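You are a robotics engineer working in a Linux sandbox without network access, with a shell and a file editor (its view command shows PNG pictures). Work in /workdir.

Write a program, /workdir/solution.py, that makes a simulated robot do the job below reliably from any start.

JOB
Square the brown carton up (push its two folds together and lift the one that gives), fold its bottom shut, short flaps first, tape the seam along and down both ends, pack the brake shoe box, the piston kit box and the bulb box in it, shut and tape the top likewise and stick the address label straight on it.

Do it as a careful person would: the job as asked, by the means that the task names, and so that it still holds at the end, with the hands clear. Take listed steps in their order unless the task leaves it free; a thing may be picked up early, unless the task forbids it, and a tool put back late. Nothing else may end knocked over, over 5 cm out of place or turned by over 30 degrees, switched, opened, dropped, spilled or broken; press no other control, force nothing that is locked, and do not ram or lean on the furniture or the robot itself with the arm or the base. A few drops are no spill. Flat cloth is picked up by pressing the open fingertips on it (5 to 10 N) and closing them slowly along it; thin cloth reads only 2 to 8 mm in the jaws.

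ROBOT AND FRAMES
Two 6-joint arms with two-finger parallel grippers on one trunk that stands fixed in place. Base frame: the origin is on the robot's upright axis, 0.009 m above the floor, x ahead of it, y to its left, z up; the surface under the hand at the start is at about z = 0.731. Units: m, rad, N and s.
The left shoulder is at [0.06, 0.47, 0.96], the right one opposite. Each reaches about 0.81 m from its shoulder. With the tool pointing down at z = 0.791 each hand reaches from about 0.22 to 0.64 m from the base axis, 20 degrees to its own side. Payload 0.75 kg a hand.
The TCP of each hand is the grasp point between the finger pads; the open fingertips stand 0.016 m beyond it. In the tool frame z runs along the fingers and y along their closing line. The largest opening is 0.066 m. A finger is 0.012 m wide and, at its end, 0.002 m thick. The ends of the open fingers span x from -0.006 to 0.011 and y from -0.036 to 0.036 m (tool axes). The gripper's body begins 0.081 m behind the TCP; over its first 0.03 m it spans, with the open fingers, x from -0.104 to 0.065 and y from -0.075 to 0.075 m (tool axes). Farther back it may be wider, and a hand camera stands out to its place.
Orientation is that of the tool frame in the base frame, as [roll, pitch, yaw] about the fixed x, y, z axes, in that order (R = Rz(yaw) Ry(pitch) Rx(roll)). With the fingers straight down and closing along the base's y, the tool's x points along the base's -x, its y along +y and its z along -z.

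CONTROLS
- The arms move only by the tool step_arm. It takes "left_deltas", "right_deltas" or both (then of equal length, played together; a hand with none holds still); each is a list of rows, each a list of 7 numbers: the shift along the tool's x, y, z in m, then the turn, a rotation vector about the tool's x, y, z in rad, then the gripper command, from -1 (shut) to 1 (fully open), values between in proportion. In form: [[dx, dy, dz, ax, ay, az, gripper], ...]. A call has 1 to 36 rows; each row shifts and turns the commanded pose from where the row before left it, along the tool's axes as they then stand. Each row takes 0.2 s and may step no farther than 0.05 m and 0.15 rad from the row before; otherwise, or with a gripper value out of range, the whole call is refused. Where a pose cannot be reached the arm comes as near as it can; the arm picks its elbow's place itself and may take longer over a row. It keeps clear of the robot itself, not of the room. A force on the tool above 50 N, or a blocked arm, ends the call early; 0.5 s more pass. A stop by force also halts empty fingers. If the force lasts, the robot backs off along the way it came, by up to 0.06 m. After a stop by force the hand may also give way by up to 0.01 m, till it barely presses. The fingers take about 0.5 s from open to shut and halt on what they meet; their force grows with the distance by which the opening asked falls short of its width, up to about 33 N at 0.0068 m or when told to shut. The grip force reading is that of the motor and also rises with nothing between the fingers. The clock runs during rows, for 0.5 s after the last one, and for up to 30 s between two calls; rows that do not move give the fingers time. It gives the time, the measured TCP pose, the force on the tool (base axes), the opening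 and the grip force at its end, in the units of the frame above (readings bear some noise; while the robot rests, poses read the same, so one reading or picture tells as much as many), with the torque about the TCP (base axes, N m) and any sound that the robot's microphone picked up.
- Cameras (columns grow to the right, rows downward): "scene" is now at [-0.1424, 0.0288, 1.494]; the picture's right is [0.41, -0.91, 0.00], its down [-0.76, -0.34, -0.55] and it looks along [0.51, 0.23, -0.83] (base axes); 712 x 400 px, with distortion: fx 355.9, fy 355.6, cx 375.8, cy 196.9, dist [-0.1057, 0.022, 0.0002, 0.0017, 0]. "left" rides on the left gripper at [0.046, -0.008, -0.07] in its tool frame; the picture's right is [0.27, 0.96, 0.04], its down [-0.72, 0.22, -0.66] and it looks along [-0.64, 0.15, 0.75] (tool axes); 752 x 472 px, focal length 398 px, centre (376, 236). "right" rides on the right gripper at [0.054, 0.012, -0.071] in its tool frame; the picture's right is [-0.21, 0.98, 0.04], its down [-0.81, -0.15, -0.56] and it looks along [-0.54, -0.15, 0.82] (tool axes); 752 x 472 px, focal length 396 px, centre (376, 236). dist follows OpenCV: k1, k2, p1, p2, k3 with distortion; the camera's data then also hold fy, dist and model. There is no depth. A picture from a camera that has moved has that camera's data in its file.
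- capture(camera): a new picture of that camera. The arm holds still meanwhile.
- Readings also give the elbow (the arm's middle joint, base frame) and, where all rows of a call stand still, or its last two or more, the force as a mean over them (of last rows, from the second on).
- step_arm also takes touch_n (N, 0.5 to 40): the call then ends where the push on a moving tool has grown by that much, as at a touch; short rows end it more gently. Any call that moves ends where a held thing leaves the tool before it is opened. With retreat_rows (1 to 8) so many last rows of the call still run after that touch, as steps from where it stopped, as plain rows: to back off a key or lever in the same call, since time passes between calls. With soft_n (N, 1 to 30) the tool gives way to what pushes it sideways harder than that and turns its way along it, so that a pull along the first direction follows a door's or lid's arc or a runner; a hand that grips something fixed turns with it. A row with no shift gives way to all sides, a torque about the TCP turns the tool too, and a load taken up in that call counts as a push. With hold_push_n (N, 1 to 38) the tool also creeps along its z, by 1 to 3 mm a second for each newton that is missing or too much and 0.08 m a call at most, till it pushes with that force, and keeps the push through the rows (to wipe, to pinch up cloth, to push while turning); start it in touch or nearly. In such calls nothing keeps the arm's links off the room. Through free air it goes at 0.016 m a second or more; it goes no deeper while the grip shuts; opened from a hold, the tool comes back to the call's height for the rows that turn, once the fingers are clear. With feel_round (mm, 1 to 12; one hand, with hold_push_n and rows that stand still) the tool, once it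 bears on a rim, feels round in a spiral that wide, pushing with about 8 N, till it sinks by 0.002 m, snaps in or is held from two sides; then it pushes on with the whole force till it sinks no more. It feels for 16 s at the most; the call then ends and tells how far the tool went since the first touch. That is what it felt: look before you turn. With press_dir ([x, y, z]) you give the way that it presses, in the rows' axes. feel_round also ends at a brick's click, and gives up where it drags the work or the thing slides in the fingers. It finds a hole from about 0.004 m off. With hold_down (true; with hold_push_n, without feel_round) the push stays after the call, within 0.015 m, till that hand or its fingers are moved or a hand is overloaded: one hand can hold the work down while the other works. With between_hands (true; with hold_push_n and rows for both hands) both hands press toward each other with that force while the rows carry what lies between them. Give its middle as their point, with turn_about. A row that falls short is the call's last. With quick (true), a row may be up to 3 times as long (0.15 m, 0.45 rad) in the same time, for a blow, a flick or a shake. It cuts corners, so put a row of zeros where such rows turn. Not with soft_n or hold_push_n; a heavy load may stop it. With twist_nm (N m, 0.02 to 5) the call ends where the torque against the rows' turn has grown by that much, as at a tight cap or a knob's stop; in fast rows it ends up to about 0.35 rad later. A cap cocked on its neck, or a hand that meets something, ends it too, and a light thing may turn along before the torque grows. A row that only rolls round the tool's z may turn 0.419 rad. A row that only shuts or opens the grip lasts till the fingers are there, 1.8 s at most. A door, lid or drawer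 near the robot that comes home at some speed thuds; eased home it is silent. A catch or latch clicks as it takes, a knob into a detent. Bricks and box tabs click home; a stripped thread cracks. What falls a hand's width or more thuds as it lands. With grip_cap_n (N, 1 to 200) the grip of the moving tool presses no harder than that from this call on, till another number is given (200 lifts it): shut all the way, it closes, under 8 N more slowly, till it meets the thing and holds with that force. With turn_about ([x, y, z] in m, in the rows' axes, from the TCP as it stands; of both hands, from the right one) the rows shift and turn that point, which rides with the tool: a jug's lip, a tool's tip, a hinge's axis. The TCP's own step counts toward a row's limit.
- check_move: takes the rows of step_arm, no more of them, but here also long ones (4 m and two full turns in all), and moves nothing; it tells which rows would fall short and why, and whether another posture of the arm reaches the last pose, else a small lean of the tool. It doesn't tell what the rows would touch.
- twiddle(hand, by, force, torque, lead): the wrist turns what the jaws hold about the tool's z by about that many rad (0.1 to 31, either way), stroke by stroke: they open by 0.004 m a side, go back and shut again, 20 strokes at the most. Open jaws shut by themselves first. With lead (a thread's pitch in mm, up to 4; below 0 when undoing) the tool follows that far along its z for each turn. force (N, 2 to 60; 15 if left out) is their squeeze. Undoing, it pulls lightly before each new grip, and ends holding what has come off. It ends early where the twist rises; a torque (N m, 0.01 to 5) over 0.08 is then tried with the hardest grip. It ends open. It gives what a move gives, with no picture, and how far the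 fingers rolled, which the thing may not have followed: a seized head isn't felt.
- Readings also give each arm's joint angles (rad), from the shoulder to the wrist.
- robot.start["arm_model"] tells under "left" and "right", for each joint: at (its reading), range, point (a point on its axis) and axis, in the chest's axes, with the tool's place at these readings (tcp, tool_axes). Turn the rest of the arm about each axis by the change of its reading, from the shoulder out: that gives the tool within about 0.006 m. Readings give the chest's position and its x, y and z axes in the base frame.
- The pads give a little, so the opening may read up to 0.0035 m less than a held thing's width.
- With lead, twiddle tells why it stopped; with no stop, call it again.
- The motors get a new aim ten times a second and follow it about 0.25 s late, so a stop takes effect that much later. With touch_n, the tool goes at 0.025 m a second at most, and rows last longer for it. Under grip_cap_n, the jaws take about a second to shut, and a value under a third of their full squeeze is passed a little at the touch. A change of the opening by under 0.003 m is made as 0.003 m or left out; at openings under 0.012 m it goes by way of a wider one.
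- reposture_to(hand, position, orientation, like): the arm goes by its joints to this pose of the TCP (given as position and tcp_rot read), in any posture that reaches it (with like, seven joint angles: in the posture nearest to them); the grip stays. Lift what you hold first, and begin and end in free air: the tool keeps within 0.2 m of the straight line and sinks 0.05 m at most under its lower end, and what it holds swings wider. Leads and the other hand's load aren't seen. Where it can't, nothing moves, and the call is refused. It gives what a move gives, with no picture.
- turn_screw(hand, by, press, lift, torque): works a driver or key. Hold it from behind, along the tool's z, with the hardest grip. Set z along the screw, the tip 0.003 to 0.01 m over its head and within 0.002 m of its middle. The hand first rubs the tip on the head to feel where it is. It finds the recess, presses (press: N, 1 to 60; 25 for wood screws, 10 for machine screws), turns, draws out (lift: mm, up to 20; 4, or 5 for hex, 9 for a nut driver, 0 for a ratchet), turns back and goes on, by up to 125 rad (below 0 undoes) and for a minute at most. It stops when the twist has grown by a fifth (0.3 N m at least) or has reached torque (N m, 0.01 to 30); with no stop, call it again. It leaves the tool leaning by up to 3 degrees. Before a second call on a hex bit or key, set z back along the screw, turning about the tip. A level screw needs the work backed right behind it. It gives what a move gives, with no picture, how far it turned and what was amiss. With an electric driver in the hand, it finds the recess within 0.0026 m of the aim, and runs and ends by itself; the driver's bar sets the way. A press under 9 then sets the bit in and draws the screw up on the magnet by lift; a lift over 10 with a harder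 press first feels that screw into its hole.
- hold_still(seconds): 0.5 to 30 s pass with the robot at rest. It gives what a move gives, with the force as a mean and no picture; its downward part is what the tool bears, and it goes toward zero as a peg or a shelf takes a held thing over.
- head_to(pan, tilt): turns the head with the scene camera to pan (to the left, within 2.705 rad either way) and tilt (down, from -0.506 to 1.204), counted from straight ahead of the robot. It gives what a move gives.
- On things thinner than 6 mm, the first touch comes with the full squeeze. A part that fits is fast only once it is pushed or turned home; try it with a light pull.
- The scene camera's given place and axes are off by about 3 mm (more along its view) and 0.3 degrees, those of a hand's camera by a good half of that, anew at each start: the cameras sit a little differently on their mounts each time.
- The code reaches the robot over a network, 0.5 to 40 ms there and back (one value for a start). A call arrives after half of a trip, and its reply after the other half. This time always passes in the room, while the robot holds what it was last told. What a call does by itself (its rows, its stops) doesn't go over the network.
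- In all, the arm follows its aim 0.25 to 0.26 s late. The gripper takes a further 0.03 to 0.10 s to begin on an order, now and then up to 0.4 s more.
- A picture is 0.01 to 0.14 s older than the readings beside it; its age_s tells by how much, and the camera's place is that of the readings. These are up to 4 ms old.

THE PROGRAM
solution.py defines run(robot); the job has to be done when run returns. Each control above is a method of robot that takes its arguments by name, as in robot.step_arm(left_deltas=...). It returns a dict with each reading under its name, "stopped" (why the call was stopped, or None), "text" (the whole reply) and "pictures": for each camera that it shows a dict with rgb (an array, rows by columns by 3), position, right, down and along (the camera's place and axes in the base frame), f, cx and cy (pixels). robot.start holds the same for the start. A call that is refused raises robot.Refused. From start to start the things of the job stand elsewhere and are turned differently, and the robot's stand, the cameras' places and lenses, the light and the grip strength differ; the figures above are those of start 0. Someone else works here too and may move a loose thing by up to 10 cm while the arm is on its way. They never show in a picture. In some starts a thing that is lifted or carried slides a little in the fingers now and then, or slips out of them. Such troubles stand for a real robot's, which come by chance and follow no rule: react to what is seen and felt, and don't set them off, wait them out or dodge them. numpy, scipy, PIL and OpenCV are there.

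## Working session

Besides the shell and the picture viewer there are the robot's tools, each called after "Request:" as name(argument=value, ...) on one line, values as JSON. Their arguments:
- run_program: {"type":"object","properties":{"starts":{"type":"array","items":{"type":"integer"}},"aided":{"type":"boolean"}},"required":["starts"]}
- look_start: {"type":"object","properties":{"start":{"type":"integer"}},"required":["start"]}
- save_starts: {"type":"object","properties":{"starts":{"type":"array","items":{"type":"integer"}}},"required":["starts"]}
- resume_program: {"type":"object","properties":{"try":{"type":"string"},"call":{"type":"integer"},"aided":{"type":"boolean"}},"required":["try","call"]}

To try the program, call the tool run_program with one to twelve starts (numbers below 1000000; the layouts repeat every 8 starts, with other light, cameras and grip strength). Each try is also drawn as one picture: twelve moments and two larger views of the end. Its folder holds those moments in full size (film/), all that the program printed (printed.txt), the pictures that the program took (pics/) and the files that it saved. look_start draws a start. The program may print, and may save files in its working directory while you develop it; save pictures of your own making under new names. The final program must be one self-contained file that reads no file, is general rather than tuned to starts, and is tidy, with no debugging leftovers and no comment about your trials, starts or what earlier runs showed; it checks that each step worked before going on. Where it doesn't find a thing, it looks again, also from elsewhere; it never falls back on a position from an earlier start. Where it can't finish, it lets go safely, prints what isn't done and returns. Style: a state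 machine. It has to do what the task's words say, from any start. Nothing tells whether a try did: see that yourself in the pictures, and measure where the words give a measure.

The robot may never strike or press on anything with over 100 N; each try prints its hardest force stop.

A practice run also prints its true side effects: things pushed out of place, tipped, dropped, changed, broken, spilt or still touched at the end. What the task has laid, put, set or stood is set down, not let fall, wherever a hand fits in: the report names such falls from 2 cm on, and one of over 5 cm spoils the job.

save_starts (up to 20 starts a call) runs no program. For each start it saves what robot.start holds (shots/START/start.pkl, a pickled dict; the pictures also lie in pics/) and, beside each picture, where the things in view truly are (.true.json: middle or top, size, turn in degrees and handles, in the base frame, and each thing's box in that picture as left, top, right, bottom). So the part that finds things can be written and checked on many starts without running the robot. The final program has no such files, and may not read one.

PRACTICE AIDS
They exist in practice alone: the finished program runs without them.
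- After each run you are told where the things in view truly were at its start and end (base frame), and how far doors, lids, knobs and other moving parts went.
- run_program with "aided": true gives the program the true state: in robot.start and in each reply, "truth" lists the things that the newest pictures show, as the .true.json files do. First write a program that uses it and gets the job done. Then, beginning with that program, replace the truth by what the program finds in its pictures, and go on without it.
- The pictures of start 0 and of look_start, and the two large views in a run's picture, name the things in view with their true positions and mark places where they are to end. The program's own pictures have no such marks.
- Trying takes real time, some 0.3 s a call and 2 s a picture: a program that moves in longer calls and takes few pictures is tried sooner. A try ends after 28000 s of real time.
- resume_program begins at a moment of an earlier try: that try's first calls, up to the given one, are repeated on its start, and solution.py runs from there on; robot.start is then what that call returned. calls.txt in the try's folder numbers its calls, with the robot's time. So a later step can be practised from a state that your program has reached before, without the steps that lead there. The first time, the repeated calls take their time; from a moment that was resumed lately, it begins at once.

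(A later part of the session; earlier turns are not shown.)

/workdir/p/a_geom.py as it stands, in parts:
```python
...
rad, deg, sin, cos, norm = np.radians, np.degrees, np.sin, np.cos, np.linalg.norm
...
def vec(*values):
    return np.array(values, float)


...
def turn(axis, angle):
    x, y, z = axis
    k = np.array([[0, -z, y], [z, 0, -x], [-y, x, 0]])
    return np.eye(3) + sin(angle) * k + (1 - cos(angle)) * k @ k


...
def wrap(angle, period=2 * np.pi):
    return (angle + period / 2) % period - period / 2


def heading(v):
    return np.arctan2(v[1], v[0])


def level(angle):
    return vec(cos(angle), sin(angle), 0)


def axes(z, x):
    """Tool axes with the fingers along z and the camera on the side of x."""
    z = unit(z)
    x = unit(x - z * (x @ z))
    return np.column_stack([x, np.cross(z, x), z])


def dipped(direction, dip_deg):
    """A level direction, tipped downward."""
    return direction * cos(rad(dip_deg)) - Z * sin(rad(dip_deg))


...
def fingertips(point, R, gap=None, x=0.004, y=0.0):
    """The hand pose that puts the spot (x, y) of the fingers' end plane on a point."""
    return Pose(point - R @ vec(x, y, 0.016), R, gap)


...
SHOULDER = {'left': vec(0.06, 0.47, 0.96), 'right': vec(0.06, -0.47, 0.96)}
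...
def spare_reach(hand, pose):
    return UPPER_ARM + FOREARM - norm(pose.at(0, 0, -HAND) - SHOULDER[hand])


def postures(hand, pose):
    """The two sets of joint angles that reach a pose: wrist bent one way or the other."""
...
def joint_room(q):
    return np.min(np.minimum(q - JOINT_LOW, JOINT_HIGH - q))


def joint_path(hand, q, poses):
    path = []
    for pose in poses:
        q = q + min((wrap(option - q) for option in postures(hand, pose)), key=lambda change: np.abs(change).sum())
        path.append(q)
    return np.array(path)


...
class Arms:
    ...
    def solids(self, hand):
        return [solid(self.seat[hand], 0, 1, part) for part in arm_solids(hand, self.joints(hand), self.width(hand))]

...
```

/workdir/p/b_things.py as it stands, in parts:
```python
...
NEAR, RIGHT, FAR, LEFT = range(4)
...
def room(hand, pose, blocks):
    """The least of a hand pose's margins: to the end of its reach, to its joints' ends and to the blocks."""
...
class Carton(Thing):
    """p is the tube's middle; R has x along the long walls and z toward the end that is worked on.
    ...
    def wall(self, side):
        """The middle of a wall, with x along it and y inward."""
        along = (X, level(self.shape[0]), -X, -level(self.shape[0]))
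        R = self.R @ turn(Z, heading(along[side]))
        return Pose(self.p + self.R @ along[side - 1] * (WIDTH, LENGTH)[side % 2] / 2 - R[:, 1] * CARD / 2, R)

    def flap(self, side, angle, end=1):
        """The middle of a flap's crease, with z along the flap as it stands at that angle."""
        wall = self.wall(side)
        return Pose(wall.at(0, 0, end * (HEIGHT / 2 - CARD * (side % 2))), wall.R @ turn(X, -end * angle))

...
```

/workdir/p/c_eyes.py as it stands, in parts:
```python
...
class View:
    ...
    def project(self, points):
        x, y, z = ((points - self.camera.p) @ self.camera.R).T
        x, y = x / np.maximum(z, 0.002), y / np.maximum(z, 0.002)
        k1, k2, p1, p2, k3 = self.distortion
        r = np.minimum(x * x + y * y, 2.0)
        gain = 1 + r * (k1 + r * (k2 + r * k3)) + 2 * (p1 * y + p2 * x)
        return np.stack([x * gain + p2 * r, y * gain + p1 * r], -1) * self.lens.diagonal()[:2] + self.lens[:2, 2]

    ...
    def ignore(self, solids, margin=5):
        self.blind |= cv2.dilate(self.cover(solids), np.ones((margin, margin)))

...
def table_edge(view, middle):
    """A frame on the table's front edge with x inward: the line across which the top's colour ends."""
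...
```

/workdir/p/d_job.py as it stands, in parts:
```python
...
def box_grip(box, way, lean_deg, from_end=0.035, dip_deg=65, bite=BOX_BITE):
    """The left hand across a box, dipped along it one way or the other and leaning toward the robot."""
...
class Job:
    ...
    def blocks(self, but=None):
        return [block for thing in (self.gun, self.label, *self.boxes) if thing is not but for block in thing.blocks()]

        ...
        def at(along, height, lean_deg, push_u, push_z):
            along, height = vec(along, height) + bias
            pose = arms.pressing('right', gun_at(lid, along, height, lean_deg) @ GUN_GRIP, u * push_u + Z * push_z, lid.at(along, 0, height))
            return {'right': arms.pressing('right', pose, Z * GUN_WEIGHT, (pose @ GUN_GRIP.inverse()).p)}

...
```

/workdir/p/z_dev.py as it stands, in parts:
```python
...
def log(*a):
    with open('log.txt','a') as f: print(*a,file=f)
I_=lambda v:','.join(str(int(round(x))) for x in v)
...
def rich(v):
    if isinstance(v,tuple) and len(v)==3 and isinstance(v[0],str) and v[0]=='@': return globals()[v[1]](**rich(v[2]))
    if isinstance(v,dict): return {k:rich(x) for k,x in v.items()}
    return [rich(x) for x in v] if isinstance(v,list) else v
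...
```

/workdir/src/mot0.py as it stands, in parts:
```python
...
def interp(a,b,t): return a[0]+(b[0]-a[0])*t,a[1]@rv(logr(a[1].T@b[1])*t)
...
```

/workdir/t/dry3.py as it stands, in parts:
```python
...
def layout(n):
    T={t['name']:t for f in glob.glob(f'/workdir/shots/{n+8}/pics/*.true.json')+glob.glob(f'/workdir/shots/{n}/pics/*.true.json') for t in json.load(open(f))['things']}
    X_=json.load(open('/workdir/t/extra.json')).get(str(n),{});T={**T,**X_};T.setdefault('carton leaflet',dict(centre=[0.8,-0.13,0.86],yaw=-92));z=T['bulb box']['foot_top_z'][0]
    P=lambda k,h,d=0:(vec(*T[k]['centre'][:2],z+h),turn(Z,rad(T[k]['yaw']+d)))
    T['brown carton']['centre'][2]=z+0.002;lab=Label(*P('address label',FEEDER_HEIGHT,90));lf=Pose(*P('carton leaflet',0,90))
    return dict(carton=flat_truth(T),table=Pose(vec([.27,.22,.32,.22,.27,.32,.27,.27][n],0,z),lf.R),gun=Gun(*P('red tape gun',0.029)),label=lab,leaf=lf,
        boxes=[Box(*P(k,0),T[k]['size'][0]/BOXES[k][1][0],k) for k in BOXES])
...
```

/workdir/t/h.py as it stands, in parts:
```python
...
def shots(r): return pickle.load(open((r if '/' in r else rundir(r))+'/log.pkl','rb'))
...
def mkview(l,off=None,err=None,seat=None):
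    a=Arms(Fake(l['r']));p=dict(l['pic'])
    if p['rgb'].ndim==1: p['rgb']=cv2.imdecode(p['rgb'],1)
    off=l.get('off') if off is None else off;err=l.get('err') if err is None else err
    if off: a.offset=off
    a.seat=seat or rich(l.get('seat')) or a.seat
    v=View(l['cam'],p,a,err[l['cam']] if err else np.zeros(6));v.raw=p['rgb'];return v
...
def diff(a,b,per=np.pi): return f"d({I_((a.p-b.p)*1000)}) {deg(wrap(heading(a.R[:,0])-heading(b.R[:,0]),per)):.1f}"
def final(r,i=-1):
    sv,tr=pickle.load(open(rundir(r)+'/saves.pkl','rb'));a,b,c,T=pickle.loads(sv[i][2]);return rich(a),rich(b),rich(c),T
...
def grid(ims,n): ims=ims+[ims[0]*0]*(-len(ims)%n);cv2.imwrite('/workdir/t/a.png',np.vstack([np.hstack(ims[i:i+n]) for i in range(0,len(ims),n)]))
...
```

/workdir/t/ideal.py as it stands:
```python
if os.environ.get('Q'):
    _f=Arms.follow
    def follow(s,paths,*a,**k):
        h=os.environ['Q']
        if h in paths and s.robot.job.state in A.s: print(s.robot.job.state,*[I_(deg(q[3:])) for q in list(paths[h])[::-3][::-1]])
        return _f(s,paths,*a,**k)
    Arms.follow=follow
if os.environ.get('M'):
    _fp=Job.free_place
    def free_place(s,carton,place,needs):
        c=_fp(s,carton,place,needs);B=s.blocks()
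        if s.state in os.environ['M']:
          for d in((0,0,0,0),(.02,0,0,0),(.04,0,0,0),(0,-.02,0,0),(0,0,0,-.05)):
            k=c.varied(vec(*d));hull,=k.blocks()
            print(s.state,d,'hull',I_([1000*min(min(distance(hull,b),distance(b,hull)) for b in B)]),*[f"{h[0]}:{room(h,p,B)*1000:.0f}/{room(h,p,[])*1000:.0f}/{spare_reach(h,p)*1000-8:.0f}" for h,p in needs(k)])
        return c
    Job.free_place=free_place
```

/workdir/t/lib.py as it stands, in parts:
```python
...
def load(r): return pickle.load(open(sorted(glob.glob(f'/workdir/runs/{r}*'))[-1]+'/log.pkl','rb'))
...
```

View /workdir/t/a.png

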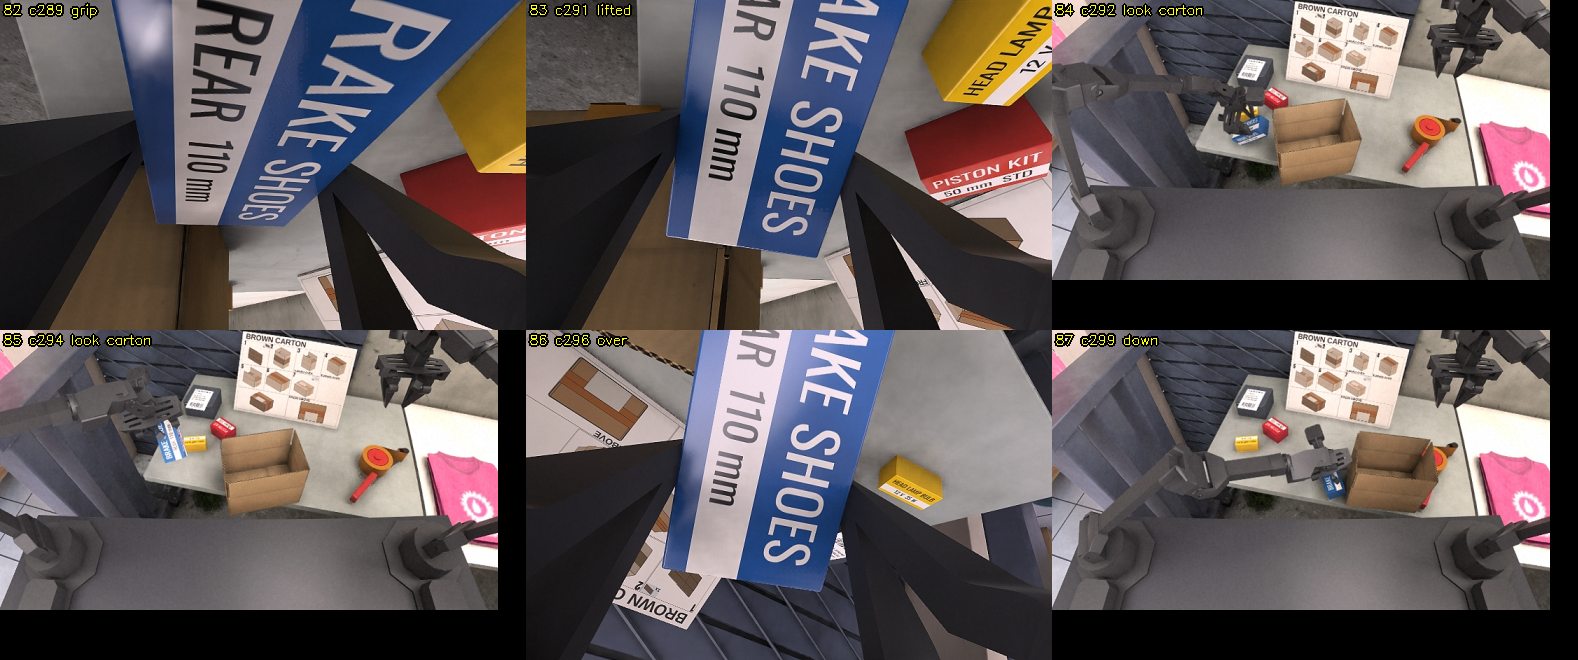

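```bash
cd /workdir; cat t/h.py | head -40; cat > t/q.py <<'E'
import pickle,sys
S=pickle.load(open(f'runs/{sys.argv[1]}/log.pkl','rb'))
for i in map(int,sys.argv[3].split(',')):
    for t in S[i]['truth'] or []:
        if sys.argv[2] in t['name']: print(i,S[i]['tag'],{k:v for k,v in t.items() if k not in('box',)})
E
python3 t/q.py 090_start20 brake 81,82,83,84,85,86,87; python3 t/q.py 090_start22 brake 90,91,92,94,95,96,97;  python3 t/q.py 090_start22 piston 80,81,84,85,86
```

```text
import sys,types,pickle,glob,json,time,os,numpy as np
m=types.ModuleType('sol');sys.modules['sol']=m
exec(compile(''.join(open(f).read() for f in sorted(glob.glob('/workdir/p/*.py'))),'s','exec'),m.__dict__);from sol import *
sys.path.insert(0,'/workdir/t');from mont import mont
class Fake:
    def __init__(s,r): s.start=r
def rundir(r): return sorted(glob.glob('/workdir/runs/'+r+'*'))[-1]
def shots(r): return pickle.load(open((r if '/' in r else rundir(r))+'/log.pkl','rb'))
from scipy.optimize import least_squares
def mkview(l,off=None,err=None,seat=None):
    a=Arms(Fake(l['r']));p=dict(l['pic'])
    if p['rgb'].ndim==1: p['rgb']=cv2.imdecode(p['rgb'],1)
    off=l.get('off') if off is None else off;err=l.get('err') if err is None else err
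    if off: a.offset=off
    a.seat=seat or rich(l.get('seat')) or a.seat
    v=View(l['cam'],p,a,err[l['cam']] if err else np.zeros(6));v.raw=p['rgb'];return v
def draw(v,*things,crop=None,s=1,reach=3):
    im=v.raw[...,::-1].copy();im[v.blind>0]=im[v.blind>0]*0.7+np.array([50,0,0]);im=cv2.resize(im,None,fx=s,fy=s,interpolation=cv2.INTER_CUBIC if s>1 else cv2.INTER_AREA)
    for t in things:
        W,N=v.outline(t.solids())
        for p in v.project(W@np.vstack(t.solids())): cv2.circle(im,tuple(np.int32((p+.5)*s)),1,(0,0,255),-1)
        for p in v.edges(t,reach).pixels: cv2.circle(im,tuple(np.int32((p+.5)*s)),1,(0,255,0),-1)
    if crop:
        c=np.int32(v.project(things[0].p)*s);w,h=np.int32(np.array(crop)*s);im=cv2.getRectSubPix(im,(int(w),int(h)),(float(c[0]),float(c[1])))
    return im
def flat_truth(T):
    T={t['name'].replace('brown carton ',''):t for t in T} if isinstance(T,list) else T
    u=level(rad(T['brown carton']['yaw']));u*=-np.sign(u[1]);R=np.column_stack([u,Z,np.cross(u,Z)])
    return Carton(vec(*T['brown carton']['centre'])+R@(level(rad(2))*0.075+Y*0.002),R,rad([2,0,0,0,0,0]))
def diff(a,b,per=np.pi): return f"d({I_((a.p-b.p)*1000)}) {deg(wrap(heading(a.R[:,0])-heading(b.R[:,0]),per)):.1f}"
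def final(r,i=-1):
    sv,tr=pickle.load(open(rundir(r)+'/saves.pkl','rb'));a,b,c,T=pickle.loads(sv[i][2]);return rich(a),rich(b),rich(c),T
def cal76(n):
    "views, carton, and truth moved into the calibrated frame"
    off,err,seat,c=pickle.load(open('/workdir/t/cal76.pkl','rb'))[n];c=rich(c);L=shots(f'076_start{n}');V=[mkview(l,off,err,rich(seat)) for l in L];T=final(f'076_start{n}')[3]
    for v,l in zip(V,L): v.tag=l['tag']
    T={**json.load(open('/workdir/t/extra.json'))[str(n)],**T};t=flat_truth(T);G=Pose(c.p,c.R)@Pose(t.p,t.R).inverse()
    return V,c,{k:G@Pose(vec(*x['centre']),turn(Z,rad(x['yaw']))) for k,x in T.items() if x.get('yaw') is not None and 'centre' in x},T
def wire(v,solids,im=None,col=(0,255,0)):
    im=v.raw[...,::-1].copy() if im is None else im
81 look brake shoe box {'name': 'brake shoe box', 'centre': [0.404, 0.141, 0.767], 'size': [0.12, 0.058, 0.044], 'yaw': -93.0, 'tilt': 0, 'foot_top_z': [0.745, 0.789]}
82 grip {'name': 'brake shoe box', 'centre': [0.405, 0.141, 0.767], 'size': [0.12, 0.058, 0.044], 'yaw': -92.0, 'tilt': 0, 'foot_top_z': [0.745, 0.789]}
83 lifted {'name': 'brake shoe box', 'centre': [0.4, 0.144, 0.804], 'size': [0.12, 0.058, 0.044], 'yaw': -98.0, 'tilt': 37, 'foot_top_z': [0.747, 0.86]}
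84 look carton {'name': 'brake shoe box', 'centre': [0.4, 0.144, 0.804], 'size': [0.12, 0.058, 0.044], 'yaw': -98.0, 'tilt': 38, 'foot_top_z': [0.747, 0.86]}
85 look carton {'name': 'brake shoe box', 'centre': [0.354, 0.197, 0.963], 'size': [0.12, 0.058, 0.044], 'yaw': 23.0, 'tilt': 47, 'foot_top_z': [0.9, 1.026]}
86 over {'name': 'brake shoe box', 'centre': [0.353, -0.058, 0.961], 'size': [0.12, 0.058, 0.044], 'yaw': 23.0, 'tilt': 48, 'foot_top_z': [0.898, 1.024]}
87 down {'name': 'brake shoe box', 'centre': [0.35, -0.119, 0.775], 'size': [0.12, 0.058, 0.044], 'yaw': 12.0, 'tilt': 17, 'foot_top_z': [0.745, 0.804]}
90 look brake shoe box {'name': 'brake shoe box', 'centre': [0.476, 0.153, 0.758], 'size': [0.124, 0.059, 0.045], 'yaw': 63.0, 'tilt': 0, 'foot_top_z': [0.735, 0.78]}
91 grip {'name': 'brake shoe box', 'centre': [0.479, 0.151, 0.758], 'size': [0.124, 0.059, 0.045], 'yaw': 64.0, 'tilt': 0, 'foot_top_z': [0.735, 0.78]}
92 lifted {'name': 'brake shoe box', 'centre': [0.475, 0.163, 0.804], 'size': [0.124, 0.059, 0.045], 'yaw': 58.0, 'tilt': 14, 'foot_top_z': [0.766, 0.841]}
94 look carton {'name': 'brake shoe box', 'centre': [0.471, 0.216, 0.966], 'size': [0.124, 0.059, 0.045], 'yaw': 172.0, 'tilt': 28, 'foot_top_z': [0.919, 1.013]}
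95 over {'name': 'brake shoe box', 'centre': [0.384, -0.024, 0.971], 'size': [0.124, 0.059, 0.045], 'yaw': 172.0, 'tilt': 29, 'foot_top_z': [0.923, 1.018]}
96 down {'name': 'brake shoe box', 'centre': [0.393, 0.039, 0.774], 'size': [0.124, 0.059, 0.045], 'yaw': 170.0, 'tilt': 8, 'foot_top_z': [0.742, 0.806]}
97 place_box {'name': 'brake shoe box', 'centre': [0.394, 0.041, 0.765], 'size': [0.124, 0.059, 0.045], 'yaw': 169.0, 'tilt': 0, 'foot_top_z': [0.743, 0.788]}
80 grip {'name': 'piston kit box', 'centre': [0.393, 0.168, 0.759], 'size': [0.081, 0.059, 0.048], 'yaw': 65.0, 'tilt': 0, 'foot_top_z': [0.735, 0.784]}
81 lifted {'name': 'piston kit box', 'centre': [0.396, 0.18, 0.821], 'size': [0.081, 0.059, 0.048], 'yaw': 65.0, 'tilt': 1, 'foot_top_z': [0.797, 0.846]}
84 over {'name': 'piston kit box', 'centre': [0.402, -0.027, 0.982], 'size': [0.081, 0.059, 0.048], 'yaw': 172.0, 'tilt': 12, 'foot_top_z': [0.952, 1.012]}
85 down {'name': 'piston kit box', 'centre': [0.396, -0.087, 0.781], 'size': [0.081, 0.059, 0.048], 'yaw': 172.0, 'tilt': 19, 'foot_top_z': [0.748, 0.814]}
86 place_box {'name': 'piston kit box', 'centre': [0.395, -0.09, 0.767], 'size': [0.081, 0.059, 0.048], 'yaw': 171.0, 'tilt': 0, 'foot_top_z': [0.743, 0.791]}
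```

```bash
cd /workdir && cat t/dry3.py | head -80; sed -n 40,80p t/h.py
```

```text
# offline dry run with collision check on the layouts. dry3.py [layouts] [-s state,..] [-t mm] [-v]
exec(open('/workdir/t/h.py').read())
import argparse;from scipy.spatial import ConvexHull,cKDTree
ap=argparse.ArgumentParser();ap.add_argument('L',nargs='?',default='01234567');ap.add_argument('-s');ap.add_argument('-t',type=float,default=10);ap.add_argument('-v',action='store_true');ap.add_argument('-x');ap.add_argument('-k',action='store_true');A=ap.parse_args()
m.note=lambda *a,**k:None;m.checkpoint=lambda j:None;m.log=lambda *a:None;m.tape_runs=lambda *a:True;m.SPY=types.SimpleNamespace(snd=[])
if A.x: exec(A.x,m.__dict__)
def dense(V,step):
    out=[V]
    for a,b,c in V[ConvexHull(V).simplices]:
        n=int(max(norm(b-a),norm(c-a),norm(c-b))/step)+1;out.append([a+(b-a)*i/n+(c-a)*j/n for i in range(n+1) for j in range(n+1-i)])
    out=np.vstack(out);_,i=np.unique(np.round(out/step).astype(int),axis=0,return_index=True);return np.vstack([V,out[i]])
O=Pose(np.zeros(3),np.eye(3));HS=[dense(v,0.012) for v in hand_solids(O,0)];NAMES=['f','f','rail','cam','motor','wrist']
def layout(n):
    T={t['name']:t for f in glob.glob(f'/workdir/shots/{n+8}/pics/*.true.json')+glob.glob(f'/workdir/shots/{n}/pics/*.true.json') for t in json.load(open(f))['things']}
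    X_=json.load(open('/workdir/t/extra.json')).get(str(n),{});T={**T,**X_};T.setdefault('carton leaflet',dict(centre=[0.8,-0.13,0.86],yaw=-92));z=T['bulb box']['foot_top_z'][0]
    P=lambda k,h,d=0:(vec(*T[k]['centre'][:2],z+h),turn(Z,rad(T[k]['yaw']+d)))
    T['brown carton']['centre'][2]=z+0.002;lab=Label(*P('address label',FEEDER_HEIGHT,90));lf=Pose(*P('carton leaflet',0,90))
    return dict(carton=flat_truth(T),table=Pose(vec([.27,.22,.32,.22,.27,.32,.27,.27][n],0,z),lf.R),gun=Gun(*P('red tape gun',0.029)),label=lab,leaf=lf,
        boxes=[Box(*P(k,0),T[k]['size'][0]/BOXES[k][1][0],k) for k in BOXES])
class Mock:
    class Refused(Exception): pass
    def __init__(s,n):
        s.start=pickle.load(open(f'/workdir/shots/{n}/start.pkl','rb'));s.W=layout(n);s.q={h:np.delete(s.start[h+'_joint angles'],2) for h in HANDS};s.g={h:WIDE for h in HANDS};s.cmd={h:forward(h,s.q[h]) for h in HANDS};s.worst={};s.t=0;s.held={}
    def rep(s):
        if s.g['left']>0.01: s.held={}
        if s.t>1500: raise Trouble('loop')
        r=dict(s.start,stopped=None,text='heard: rip');a=s.job.arms
        for h in HANDS: r[h+'_joint angles']=list(np.insert(a.aim[h],2,0));r[h+'_gripper_width']=s.width(h)
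        return r
    def width(s,h):
        st=s.job.state
        return max(s.g[h],s.job.boxes[0].size[1] if h=='left' and st in('pick_box','place_box') else 0.022 if h=='right' and st in('take_gun','right_gun','tape','put_gun') else 0.003 if st in('fold_far','fold_near') else 0)
    def say(s,key,d):
        if d*1000<A.t:
            f=[x for x in traceback.extract_stack() if x.filename=='s' and hasattr(Job,x.name) and x.name!='run'][-1]
            key=(s.job.state+'^'*s.job.upright,key);s.worst[key]=min(s.worst.get(key,(9,)),(d,f.lineno-getattr(Job,f.name).__code__.co_firstlineno))
    def pts(s,h):
        P=forward(h,s.q[h]);g=s.width(h);out=[(n,P.p+(V+Y*g/2*k)@P.R.T) for n,V,k in zip(NAMES,HS,(-1,1,0,0,0,0))];st=s.job.state
        fa=arm_solids(h,s.q[h],g)[6];out.append(('arm',np.vstack([fa[::2]+(fa[1::2]-fa[::2])*t for t in np.linspace(0,0.92,12)])))
        if s.g[h]<0.001 and h=='right' and st in('take_gun','right_gun','tape','put_gun'):
            G=P@GUN_GRIP.inverse();G=Gun(G.p,G.R);out+=[('GUN',np.vstack(G.solids())),('ROLLER',solid(G,GUN_ROLLER,(.025,.025,.058),DRUM))]
            if st!='tape' and 'swing' in [x.name for x in traceback.extract_stack()]:
                dr=rad(50) if st!='put_gun' else max(0,rad(50)-np.arccos(-P.R[2,2]));G=P@GUN_GRIP.inverse()@nudge(vec(0,0,0,0,dr,0),GUN_GRIP.p);out.append(('DROOP',np.vstack([Gun(G.p,G.R).solids()[1],solid(G,GUN_ROLLER,(.025,.025,.058),DRUM)])))
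        if s.g[h]<0.001 and h=='left' and st in('pick_box','place_box'):
            b=s.job.boxes[0];loc=s.held.setdefault(b.name,(dense(b.solids()[0],0.015)-P.p)@P.R);out.append(('BOX',P.p+loc@P.R.T))
        return out
    def check(s,hands):
        j=s.job;W=s.W;st=j.state;z=W['table'].p[2];c=j.carton or W['carton']
        if A.s and st not in A.s.split(',') or A.k: return
        P={h:s.pts(h) for h in HANDS};lf=W['leaf']
        obs=[('leaf',solid(Pose(lf.at(-0.096,0,0),lf.R@turn(Y,rad(36))),Z*0.163,(0.004,0.42,0.327))),('deck',solid(O,(-0.13,0,0.54),(0.6,1.2,0.6))),('table',solid(W['table'],(0.3,0,-0.1),(0.6,2,0.2))),('fence',solid(lf,(-0.3,0.73,0.1),(0.8,0.2,0.54)))]
        obs+=[('feeder',b) for b in W['label'].blocks()[:1 if 'label' in st else 2]]+[(b.name[:3],b.solids()[0]) for b in (j.boxes[st in('pick_box','place_box','fetch_box'):] if j.table else W['boxes'])]
        if st not in('take_gun','right_gun','tape','put_gun'): obs+=[('gun',b) for b in W['gun'].blocks()]
        carrying=[x.name for x in traceback.extract_stack()]
        if not('carry' in carrying and 'swing' not in carrying) and st!='square':
            cs=c.solids();obs+=[('wall',b) for b in cs[::3]]
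            if 'swing' in carrying or 'box' in st: obs+=[('flap',b) for b in cs[1::3]]
        for h in hands:
            al=np.vstack([v for n,v in P[h]])
            for on,B in obs:
                if distance(al,B)*1000<A.t:
                    for n,V in P[h]:
                        if on=='table' and (n in('GUN','ROLLER','BOX') or st=='square') or on=='wall' and n in('f','ROLLER','BOX') and 'swing' not in carrying: continue
                        s.say(f'{h[0]}.{n}-{on}',distance(V,B))
        L,R=P.values();tr=cKDTree(np.vstack([v for n,v in L]));own=np.concatenate([[n]*len(v) for n,v in L])
        for n,V in R:
            d,i=tr.query(V,distance_upper_bound=0.05)
            if d.min()<0.05: s.say(f'r.{n}-l.{own[i[d.argmin()]]}',d.min()-0.006)
    def step_arm(s,**k):
        hs=[h for h in HANDS if h+'_deltas' in k];N=len(k[hs[0]+'_deltas']);assert N<=36;s.t+=N*0.2+0.5
        for i in range(N):
            for h in hs:
                r=np.array(k[h+'_deltas'][i]);P=s.cmd[h];P=s.cmd[h]=Pose(P.at(*r[:3]),P.R@from_rotvec(r[3:6]));q=joint_path(h,s.q[h],[P])[0];assert abs(r[6])<=1
                if not A.s or s.job.state in A.s:
                    if s.t>6: s.say(h[0]+'.reach',spare_reach(h,P)-0.01)
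                    s.say(h[0]+'.q%d'%(1+np.minimum(q-JOINT_LOW,JOINT_HIGH-q).argmin()),deg(joint_room(q))/1000);s.say(h[0]+'.jump',(0.45-np.abs(q-s.q[h]).max())/10)
                s.q[h]=q;s.g[h]=0.033*(r[6]+1)
            if i%2==0 or i==N-1: s.check(hs)
        if A.v and (not A.s or s.job.state in A.s): print(s.job.state,*[f'{h[0]} {I_(deg(s.q[h]))}' for h in hs])
        return s.rep()
    im=v.raw[...,::-1].copy() if im is None else im
    for s in solids: cv2.polylines(im,[cv2.convexHull(np.int32(v.project(s)*16))],True,col,1,cv2.LINE_AA,4)
    return im
def cut(im,c,w,h,s=1): return cv2.resize(cv2.getRectSubPix(im,(w,h),tuple(map(float,c))),None,fx=s,fy=s,interpolation=cv2.INTER_CUBIC)
def grid(ims,n): ims=ims+[ims[0]*0]*(-len(ims)%n);cv2.imwrite('/workdir/t/a.png',np.vstack([np.hstack(ims[i:i+n]) for i in range(0,len(ims),n)]))
def gauge(L):
    "map from the true frame into the calibrated one, for a run that began with the survey"
    i=[i for i,l in enumerate(L) if l['tag']=='look carton'][0];c=rich(L[i]['job'])['carton'];t=flat_truth([t for l in L[:i+1] for t in l['truth']])
    return Pose(c.p,c.R)@Pose(t.p,t.R).inverse()
```

```bash
cd /workdir && cat t/f1.py; python3 t/f1.py 090_start22:76,79,88,90 090_start20:81,92
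```

```text
# f1.py run:i ...  draw found fits
exec(open('/workdir/t/h.py').read())
ims=[]
for x in sys.argv[1:]:
    r,ii=x.split(':');L=shots(r)
    for i in ii.split(','):
        l=L[int(i)];v=mkview(l);f=rich(l['found'])
        ims.append(draw(v,f,crop=(200,160) if 'carton' in f.name else (100,80),s=2 if 'carton' in f.name else 4) if l['cam']=='scene' else draw(v,f,crop=(500,400),s=.8))
grid(ims,3)
```

View /workdir/t/a.png

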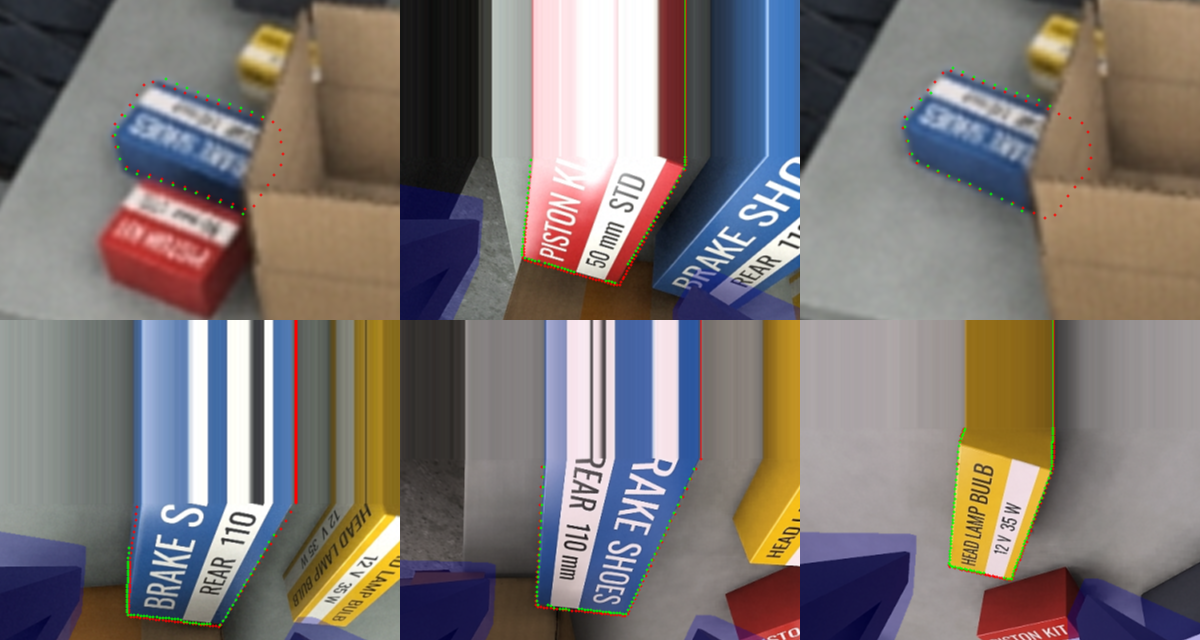

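```bash
cd /workdir && sed -n 80,140p t/dry3.py; cat > t/pk.py <<'E'
import sys;sys.argv=sys.argv[:1]
exec(open('/workdir/t/dry3.py').read().split('class Mock')[0])
for n in range(8):
    W=layout(n);B=sorted(W['boxes'],key=lambda b:b.p[0]);out=[]
    for i,b in enumerate(B):
        bl=W['label'].blocks()+[x.blocks()[0] for x in B[i+1:]]
        s=f"{b.name[:3]}({I_(b.p[:2]*1000)},{deg(wrap(heading(b.R[:,0]),np.pi)):.0f})"
        for way in (1,-1):
            g=box_grip(b,way,0);l=[l for l in range(0,21,2) if room('left',box_grip(b,way,l),bl)>0.003]
            s+=f" {'+-'[way<0]}r{spare_reach('left',g)*1000-8:.0f}/{room('left',g,bl)*1000:.0f}/L{l[0] if l else '-'}"
        out.append(s)
    print(n,'edge',W['table'].p[0],'gun',I_(W['gun'].p[:2]*1000),' | '.join(out))
E
python3 t/pk.py
```

```text
        return s.rep()
    def reposture_to(s,hand,like,**k):
        s.q[hand]=np.delete(like,2);s.cmd[hand]=forward(hand,s.q[hand]);return s.rep()
    def __getattr__(s,n): return lambda **k:s.rep()
Arms.command=lambda s,h:s.aim[h]
_p=Arms.pressing
def pressing(s,hand,pose,force,point=None):
    s.robot.say(hand[0]+'.reach',spare_reach(hand,_p(s,hand,pose,force,point))-0.01);return pose
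Arms.pressing=pressing
class Ideal(Eyes):
    view=lambda s,*a:None
    confirm=lambda s,t,*a,**k:t
    follow=lambda s,*a,**k:a[-1]
    def identify(s,things,*a): return things[-1]
    def shows(s,*a): return True
    def find_carton(s,v): return s.robot.W['carton']
    def calibrate(s,v,c): s.robot.nv=len(v);return c,[1]
    def find_rest(s,c): return [s.robot.W[k] for k in('table','gun','label')]+[list(s.robot.W['boxes'])]
if os.path.exists('/workdir/t/ideal.py'): exec(open('/workdir/t/ideal.py').read())
m.Eyes=Ideal
def one(n):
    r=Mock(n);j=r.job=Job(r);out=[];places=[]
    try:
        while j.state!='done':
            st=j.state;j.state=getattr(j,st)()
            if st in('stand','tip_over','set_upright','shift'): places.append(f'({I_([*j.carton.p[:2]*1000,deg(heading(j.carton.R[:,0]))])})')
            if st in('fold_far','fold_near') and not j.upright: j.carton=j.carton.varied(vec(.004,0,0,rad(3.5)))
            if st==A.s=='survey': break
    except Trouble as e: out.append(f'  {st}: {e} '+str([x.lineno-getattr(Job,x.name).__code__.co_firstlineno for x in traceback.extract_tb(e.__traceback__) if hasattr(Job,x.name)]))
    by={}
    for (st,k),(d,ln) in r.worst.items(): by.setdefault(st,[]).append(f'{k} {d*1000:.0f}@{ln}')
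    return '\n'.join([f'L{n} t={r.t:.0f} views {r.nv} '+' '.join(places)]+[f'  {st}: '+', '.join(v) for st,v in by.items()]+out)
from multiprocessing import Pool
with Pool(2) as p:
    for o in p.imap(one,map(int,A.L)): print(o)
0 edge 0.27 gun 403,-457 bra(369,165,79) +r199/18/L0 -r119/25/L0 | pis(481,194,61) +r93/20/L0 -r80/17/L0 | bul(538,120,76) +r33/-2/L10 -r-35/-35/L16
1 edge 0.22 gun 474,-348 bra(297,317,-70) +r368/3/L0 -r257/-1/L8 | pis(380,297,-79) +r283/8/L0 -r171/0/L10 | bul(448,305,89) +r201/-8/L18 -r135/-10/L-
2 edge 0.32 gun 534,-427 bra(481,220,-77) +r153/17/L0 -r58/13/L0 | pis(571,183,78) +r32/7/L0 -r-20/-20/L10 | bul(650,227,87) +r-17/-17/L- -r-75/-75/L-
3 edge 0.22 gun 512,-348 bra(302,265,-77) +r329/11/L0 -r227/11/L0 | pis(388,317,-77) +r281/14/L0 -r178/6/L0 | bul(465,276,88) +r176/-3/L18 -r108/2/L2
4 edge 0.27 gun 387,-441 bra(404,141,87) +r162/31/L0 -r76/34/L0 | bul(506,171,-85) +r111/59/L0 -r2/2/L2 | pis(570,72,48) +r-61/-61/L- -r-49/-49/L16
5 edge 0.32 gun 481,-432 pis(432,139,-83) +r164/74/L0 -r28/28/L0 | bul(569,195,-89) +r58/42/L0 -r-30/-30/L14 | bra(664,99,-83) +r-68/-68/L- -r-158/-158/L-
6 edge 0.27 gun 411,-478 pis(391,169,65) +r168/6/L0 -r118/4/L0 | bra(476,147,62) +r78/21/L0 -r57/22/L0 | bul(555,93,65) +r-12/-12/L- -r-48/-48/L18
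7 edge 0.27 gun 411,-495 bra(383,111,-89) +r166/3/L0 -r59/1/L14 | bul(459,134,67) +r95/9/L0 -r43/10/L0 | pis(535,115,61) +r10/-6/L14 -r-14/-14/L6
```

```bash
cd /workdir && cat > t/k1.py <<'E'
exec(open('/workdir/t/h.py').read())
for n in (20,21,22,23):
    j=final(f'090_start{n}')[0];t=j['table'];print(n,'edge at y=0',(t.p@t.R[:,0]-t.p[2]*0)/t.R[0,0],deg(heading(t.R[:,0])))
for c0 in [(0.41,-0.095,0.858,-67),(0.40,-0.055,0.87,-72),(0.38,-0.1,0.87,-63),(0.415,-0.085,0.795,-66),(0.415,-0.04,0.795,-63)]:
    c=Carton(vec(*c0[:3]),turn(Z,rad(c0[3])),rad([90,0,0,0,0,0]));u,w=c.R[:,0],c.R[:,1]
    ph=heading(c.wall(LEFT).p-SHOULDER['left']);s=f'{c0} plane {deg(ph):.0f}:'
    for name,inw,cam in (('old',level(ph+rad(5)),-1),('u-',u,-1),('u+',u,1)):
        P=[]
        for a in range(0,143,3):
            dip=np.interp(a,[0,50,90,145],[8,45,62,80]);fl=c.flap(LEFT,rad(a));P.append(fingertips(fl.at(0,-0.002,0.045)-cam*w*0.012,turn(u,rad(-9*cam))@axes(dipped(inw,dip),cam*w),0))
        for q in postures('left',P[0]):
            Q=joint_path('left',q,P)
            if joint_room(Q)>-0.3: s+=f'\n   {name} room {deg(joint_room(Q)):.0f} jump {deg(np.abs(np.diff(Q,axis=0)).max()):.0f} {I_(deg(Q[0,3:]))} {I_(deg(Q[12,3:]))} {I_(deg(Q[-1,3:]))} reach {min(spare_reach("left",p) for p in P)*1000:.0f}'
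    print(s)
E
python3 t/k1.py; for n in 20 21 22; do sed -n '/== 2 /,/== 6 /p' runs/090_start$n/log.txt | grep -v '^==' | sed 's/ l(.*|/ |/' | cut -c1-150; done
```

```text
20 edge at y=0 0.2847244629241242 6.000000000000001
21 edge at y=0 0.3322738161122112 -10.0
22 edge at y=0 0.3528094253833206 -12.0
23 edge at y=0 0.3315409442516601 -8.0
(0.41, -0.095, 0.858, -67) plane -56:
   old room 6 jump 19 9,-50,74 83,-12,-4 169,-66,-95 reach 54
   u- room 19 jump 29 156,47,-84 75,7,0 -8,66,83 reach 54
   u+ room 7 jump 12 -23,-47,-67 -101,-18,10 -168,-71,75 reach 47
(0.4, -0.055, 0.87, -72) plane -54:
   old room 7 jump 17 9,-53,74 71,-13,4 168,-60,-100 reach 89
   u- room 35 jump 14 140,51,-76 81,16,-12 -6,60,75 reach 88
   u+ room 8 jump 8 -39,-52,-59 -102,-27,4 -167,-68,66 reach 77
(0.38, -0.1, 0.87, -63) plane -60:
   old room 6 jump 19 10,-47,74 96,-12,-13 169,-67,-88 reach 61
   u- room 4 jump 85 -8,-45,86 134,-3,-54 171,-67,-89 reach 61
   u+ room 5 jump 24 -6,-45,-78 -107,-9,22 -169,-68,83 reach 59
(0.415, -0.085, 0.795, -66) plane -56:
   old room 7 jump 18 8,-60,76 45,-17,35 168,-56,-92 reach 70
   u- room 16 jump 48 159,57,-90 145,11,-70 -8,56,84 reach 70
   u+ room 8 jump 13 -19,-58,-73 -68,-19,-24 -167,-61,73 reach 63
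(0.415, -0.04, 0.795, -63) plane -53:
   old room 9 jump 17 8,-65,77 38,-20,43 166,-50,-90 reach 107
   u- room 14 jump 67 161,62,-92 156,14,-82 -9,50,87 reach 107
   u+ room 9 jump 13 -17,-62,-75 -56,-20,-36 -166,-54,72 reach 101
  [32] look carto(425,-168,824,-83) by(-1,24,0) 80,2,2,-1,0,1 0.96 | sq79 bro(423,-149,747)-83/0
  [33] look carto(425,-168,824,-83) by(0,0,0) 80,2,3,-2,-1,1 0.94 | sq79 bro(423,-149,747)-83/0
  [34] look carto(425,-168,824,-83) by(0,0,0) 80,2,3,-1,-1,1 0.93 | sq79 bro(423,-149,747)-83/0 confirm
   squeezed |
  [35] lifted | sq76 bro(423,-140,767)-83/2
  [36] moved | sq77 bro(308,-105,891)-68/89
  [37] look carto(386,-95,872,-68) by(-39,73,15) 76,-2,1,1,0,1 0.86 | sq76 bro(309,-103,872)-67/90
  [38] look carto(386,-95,872,-67) by(0,0,0) 76,-2,1,1,0,2 0.87 | sq76 bro(309,-103,872)-67/90
  [39] true | sq90 bro(314,-121,872)-68/90
  [40] look carto(386,-95,872,-67) by(1,0,0) 89,-1,1,1,-1,1 0.87 | sq89 bro(314,-120,872)-67/90
  [41] 35 | sq88 bl35 br32 bro(315,-120,872)-67/90
  [42] 65 | sq87 bl66 br65 bro(314,-121,872)-66/90
  [43] 100 | sq87 bl100 br99 bro(315,-120,872)-66/90
  [44] 142 | sq88 bl143 br142 bro(314,-121,872)-66/90
  [32] look carto(433,-83,824,-101) by(2,37,0) 80,3,3,0,9,1 0.82 | sq80 bro(439,-74,748)-101/0
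  [33] look carto(433,-83,824,-101) by(0,0,0) 80,3,3,0,11,1 0.83 | sq80 bro(439,-74,748)-101/0
  [34] look carto(433,-84,824,-101) by(0,0,0) 80,3,3,0,18,1 0.86 | sq80 bro(439,-74,748)-101/0 confirm
   squeezed |
  [35] lifted | sq80 bro(440,-70,767)-101/1
  [36] moved | sq77 bro(313,-92,892)-71/90
  [37] look carto(388,-79,872,-70) by(-45,4,31) 76,-2,1,2,0,0 0.91 | sq76 bro(313,-91,873)-71/90
  [38] look carto(389,-80,872,-70) by(1,0,0) 76,-2,2,3,0,0 0.91 | sq76 bro(313,-91,873)-71/90
  [39] true | sq91 bro(318,-109,874)-71/90
  [40] look carto(390,-79,872,-70) by(1,0,0) 89,-1,2,2,-1,0 0.91 | sq89 bro(318,-107,873)-71/90
  [41] 35 | sq89 bl34 br34 bro(320,-107,873)-70/90
  [42] 65 | sq88 bl67 br66 bro(320,-106,873)-70/90
  [43] 100 | sq91 bl103 br103 bro(323,-114,873)-68/90
  [44] 142 | sq91 bl143 br142 bro(323,-114,873)-68/90
  [30] look carto(446,-136,812,-105) by(5,33,0) 79,4,2,0,1,2 0.80 | sq78 bro(445,-125,737)-104/0
  [31] look carto(446,-136,812,-104) by(0,0,0) 79,4,2,0,1,2 0.83 | sq78 bro(445,-125,737)-104/0
  [32] look carto(447,-136,812,-105) by(0,0,0) 79,3,2,0,1,2 0.81 | sq78 bro(445,-125,737)-104/0 confirm
   squeezed |
  [33] lifted | sq78 bro(445,-120,753)-105/2
  [34] moved | sq77 bro(323,-90,880)-71/90
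  [35] look carto(408,-79,860,-71) by(-38,57,34) 76,4,3,3,1,0 0.94 | sq77 bro(324,-90,862)-71/90
  [36] look carto(408,-79,860,-70) by(0,0,0) 76,4,3,3,0,0 0.95 | sq77 bro(324,-90,862)-71/90
  [37] true | sq91 bro(328,-108,862)-71/90
  [38] look carto(409,-79,860,-71) by(1,0,-1) 90,-1,3,4,-1,0 0.87 | sq91 bro(327,-107,862)-72/90
  [39] 35 | sq89 bl38 br32 tb2 bro(328,-104,862)-72/90
  [40] 65 | sq88 bl69 br66 tb2 bro(328,-104,862)-71/90
  [41] 100 | sq90 bl102 br102 tb2 bro(331,-109,862)-70/90
  [42] 142 | sq89 bl142 br141 tb2 bro(330,-109,862)-70/90
```

```bash
cd /workdir && cat > t/e1.py <<'E'
exec(open('/workdir/t/h.py').read())
ims=[]
for r in sys.argv[1:]:
    L=shots(r);i=[i for i,l in enumerate(L) if l['tag']=='look carton'][0];j=rich(L[i]['job']);v=mkview(L[i-1]);c=j['carton'];im=v.raw[...,::-1].copy()
    v.ignore(c.solids())
    for t,col in ((j['table'],(0,0,255)),(table_edge(v,vec(*c.p[:2],j['table'].p[2])),(0,255,0))):
        for p in v.project(np.array([t.at(0,y,0) for y in np.linspace(-.4,.35,25)])): cv2.circle(im,tuple(np.int32(p)),1,col,-1)
        print(r,round((t.p@t.R[:,0])/t.R[0,0],3),round(deg(heading(t.R[:,0]))),end='; ')
    ims.append(im[120:320,180:560])
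grid(ims,4)
E
python3 t/e1.py 090_start2{0,1,2,3} 088_start1{6,7,8,9}
```

```text
090_start20 0.285 6; 090_start20 0.295 -10; 090_start21 0.332 -10; 090_start21 0.328 -8; 090_start22 0.353 -12; 090_start22 0.269 -6; 090_start23 0.332 -8; 090_start23 0.26 -6; 088_start16 0.265 -6; 088_start16 0.27 -6; 088_start17 0.23 2; 088_start17 0.219 4; 088_start18 0.31 -2; 088_start18 0.314 -4; 088_start19 0.242 0; 088_start19 0.237 0; 
```

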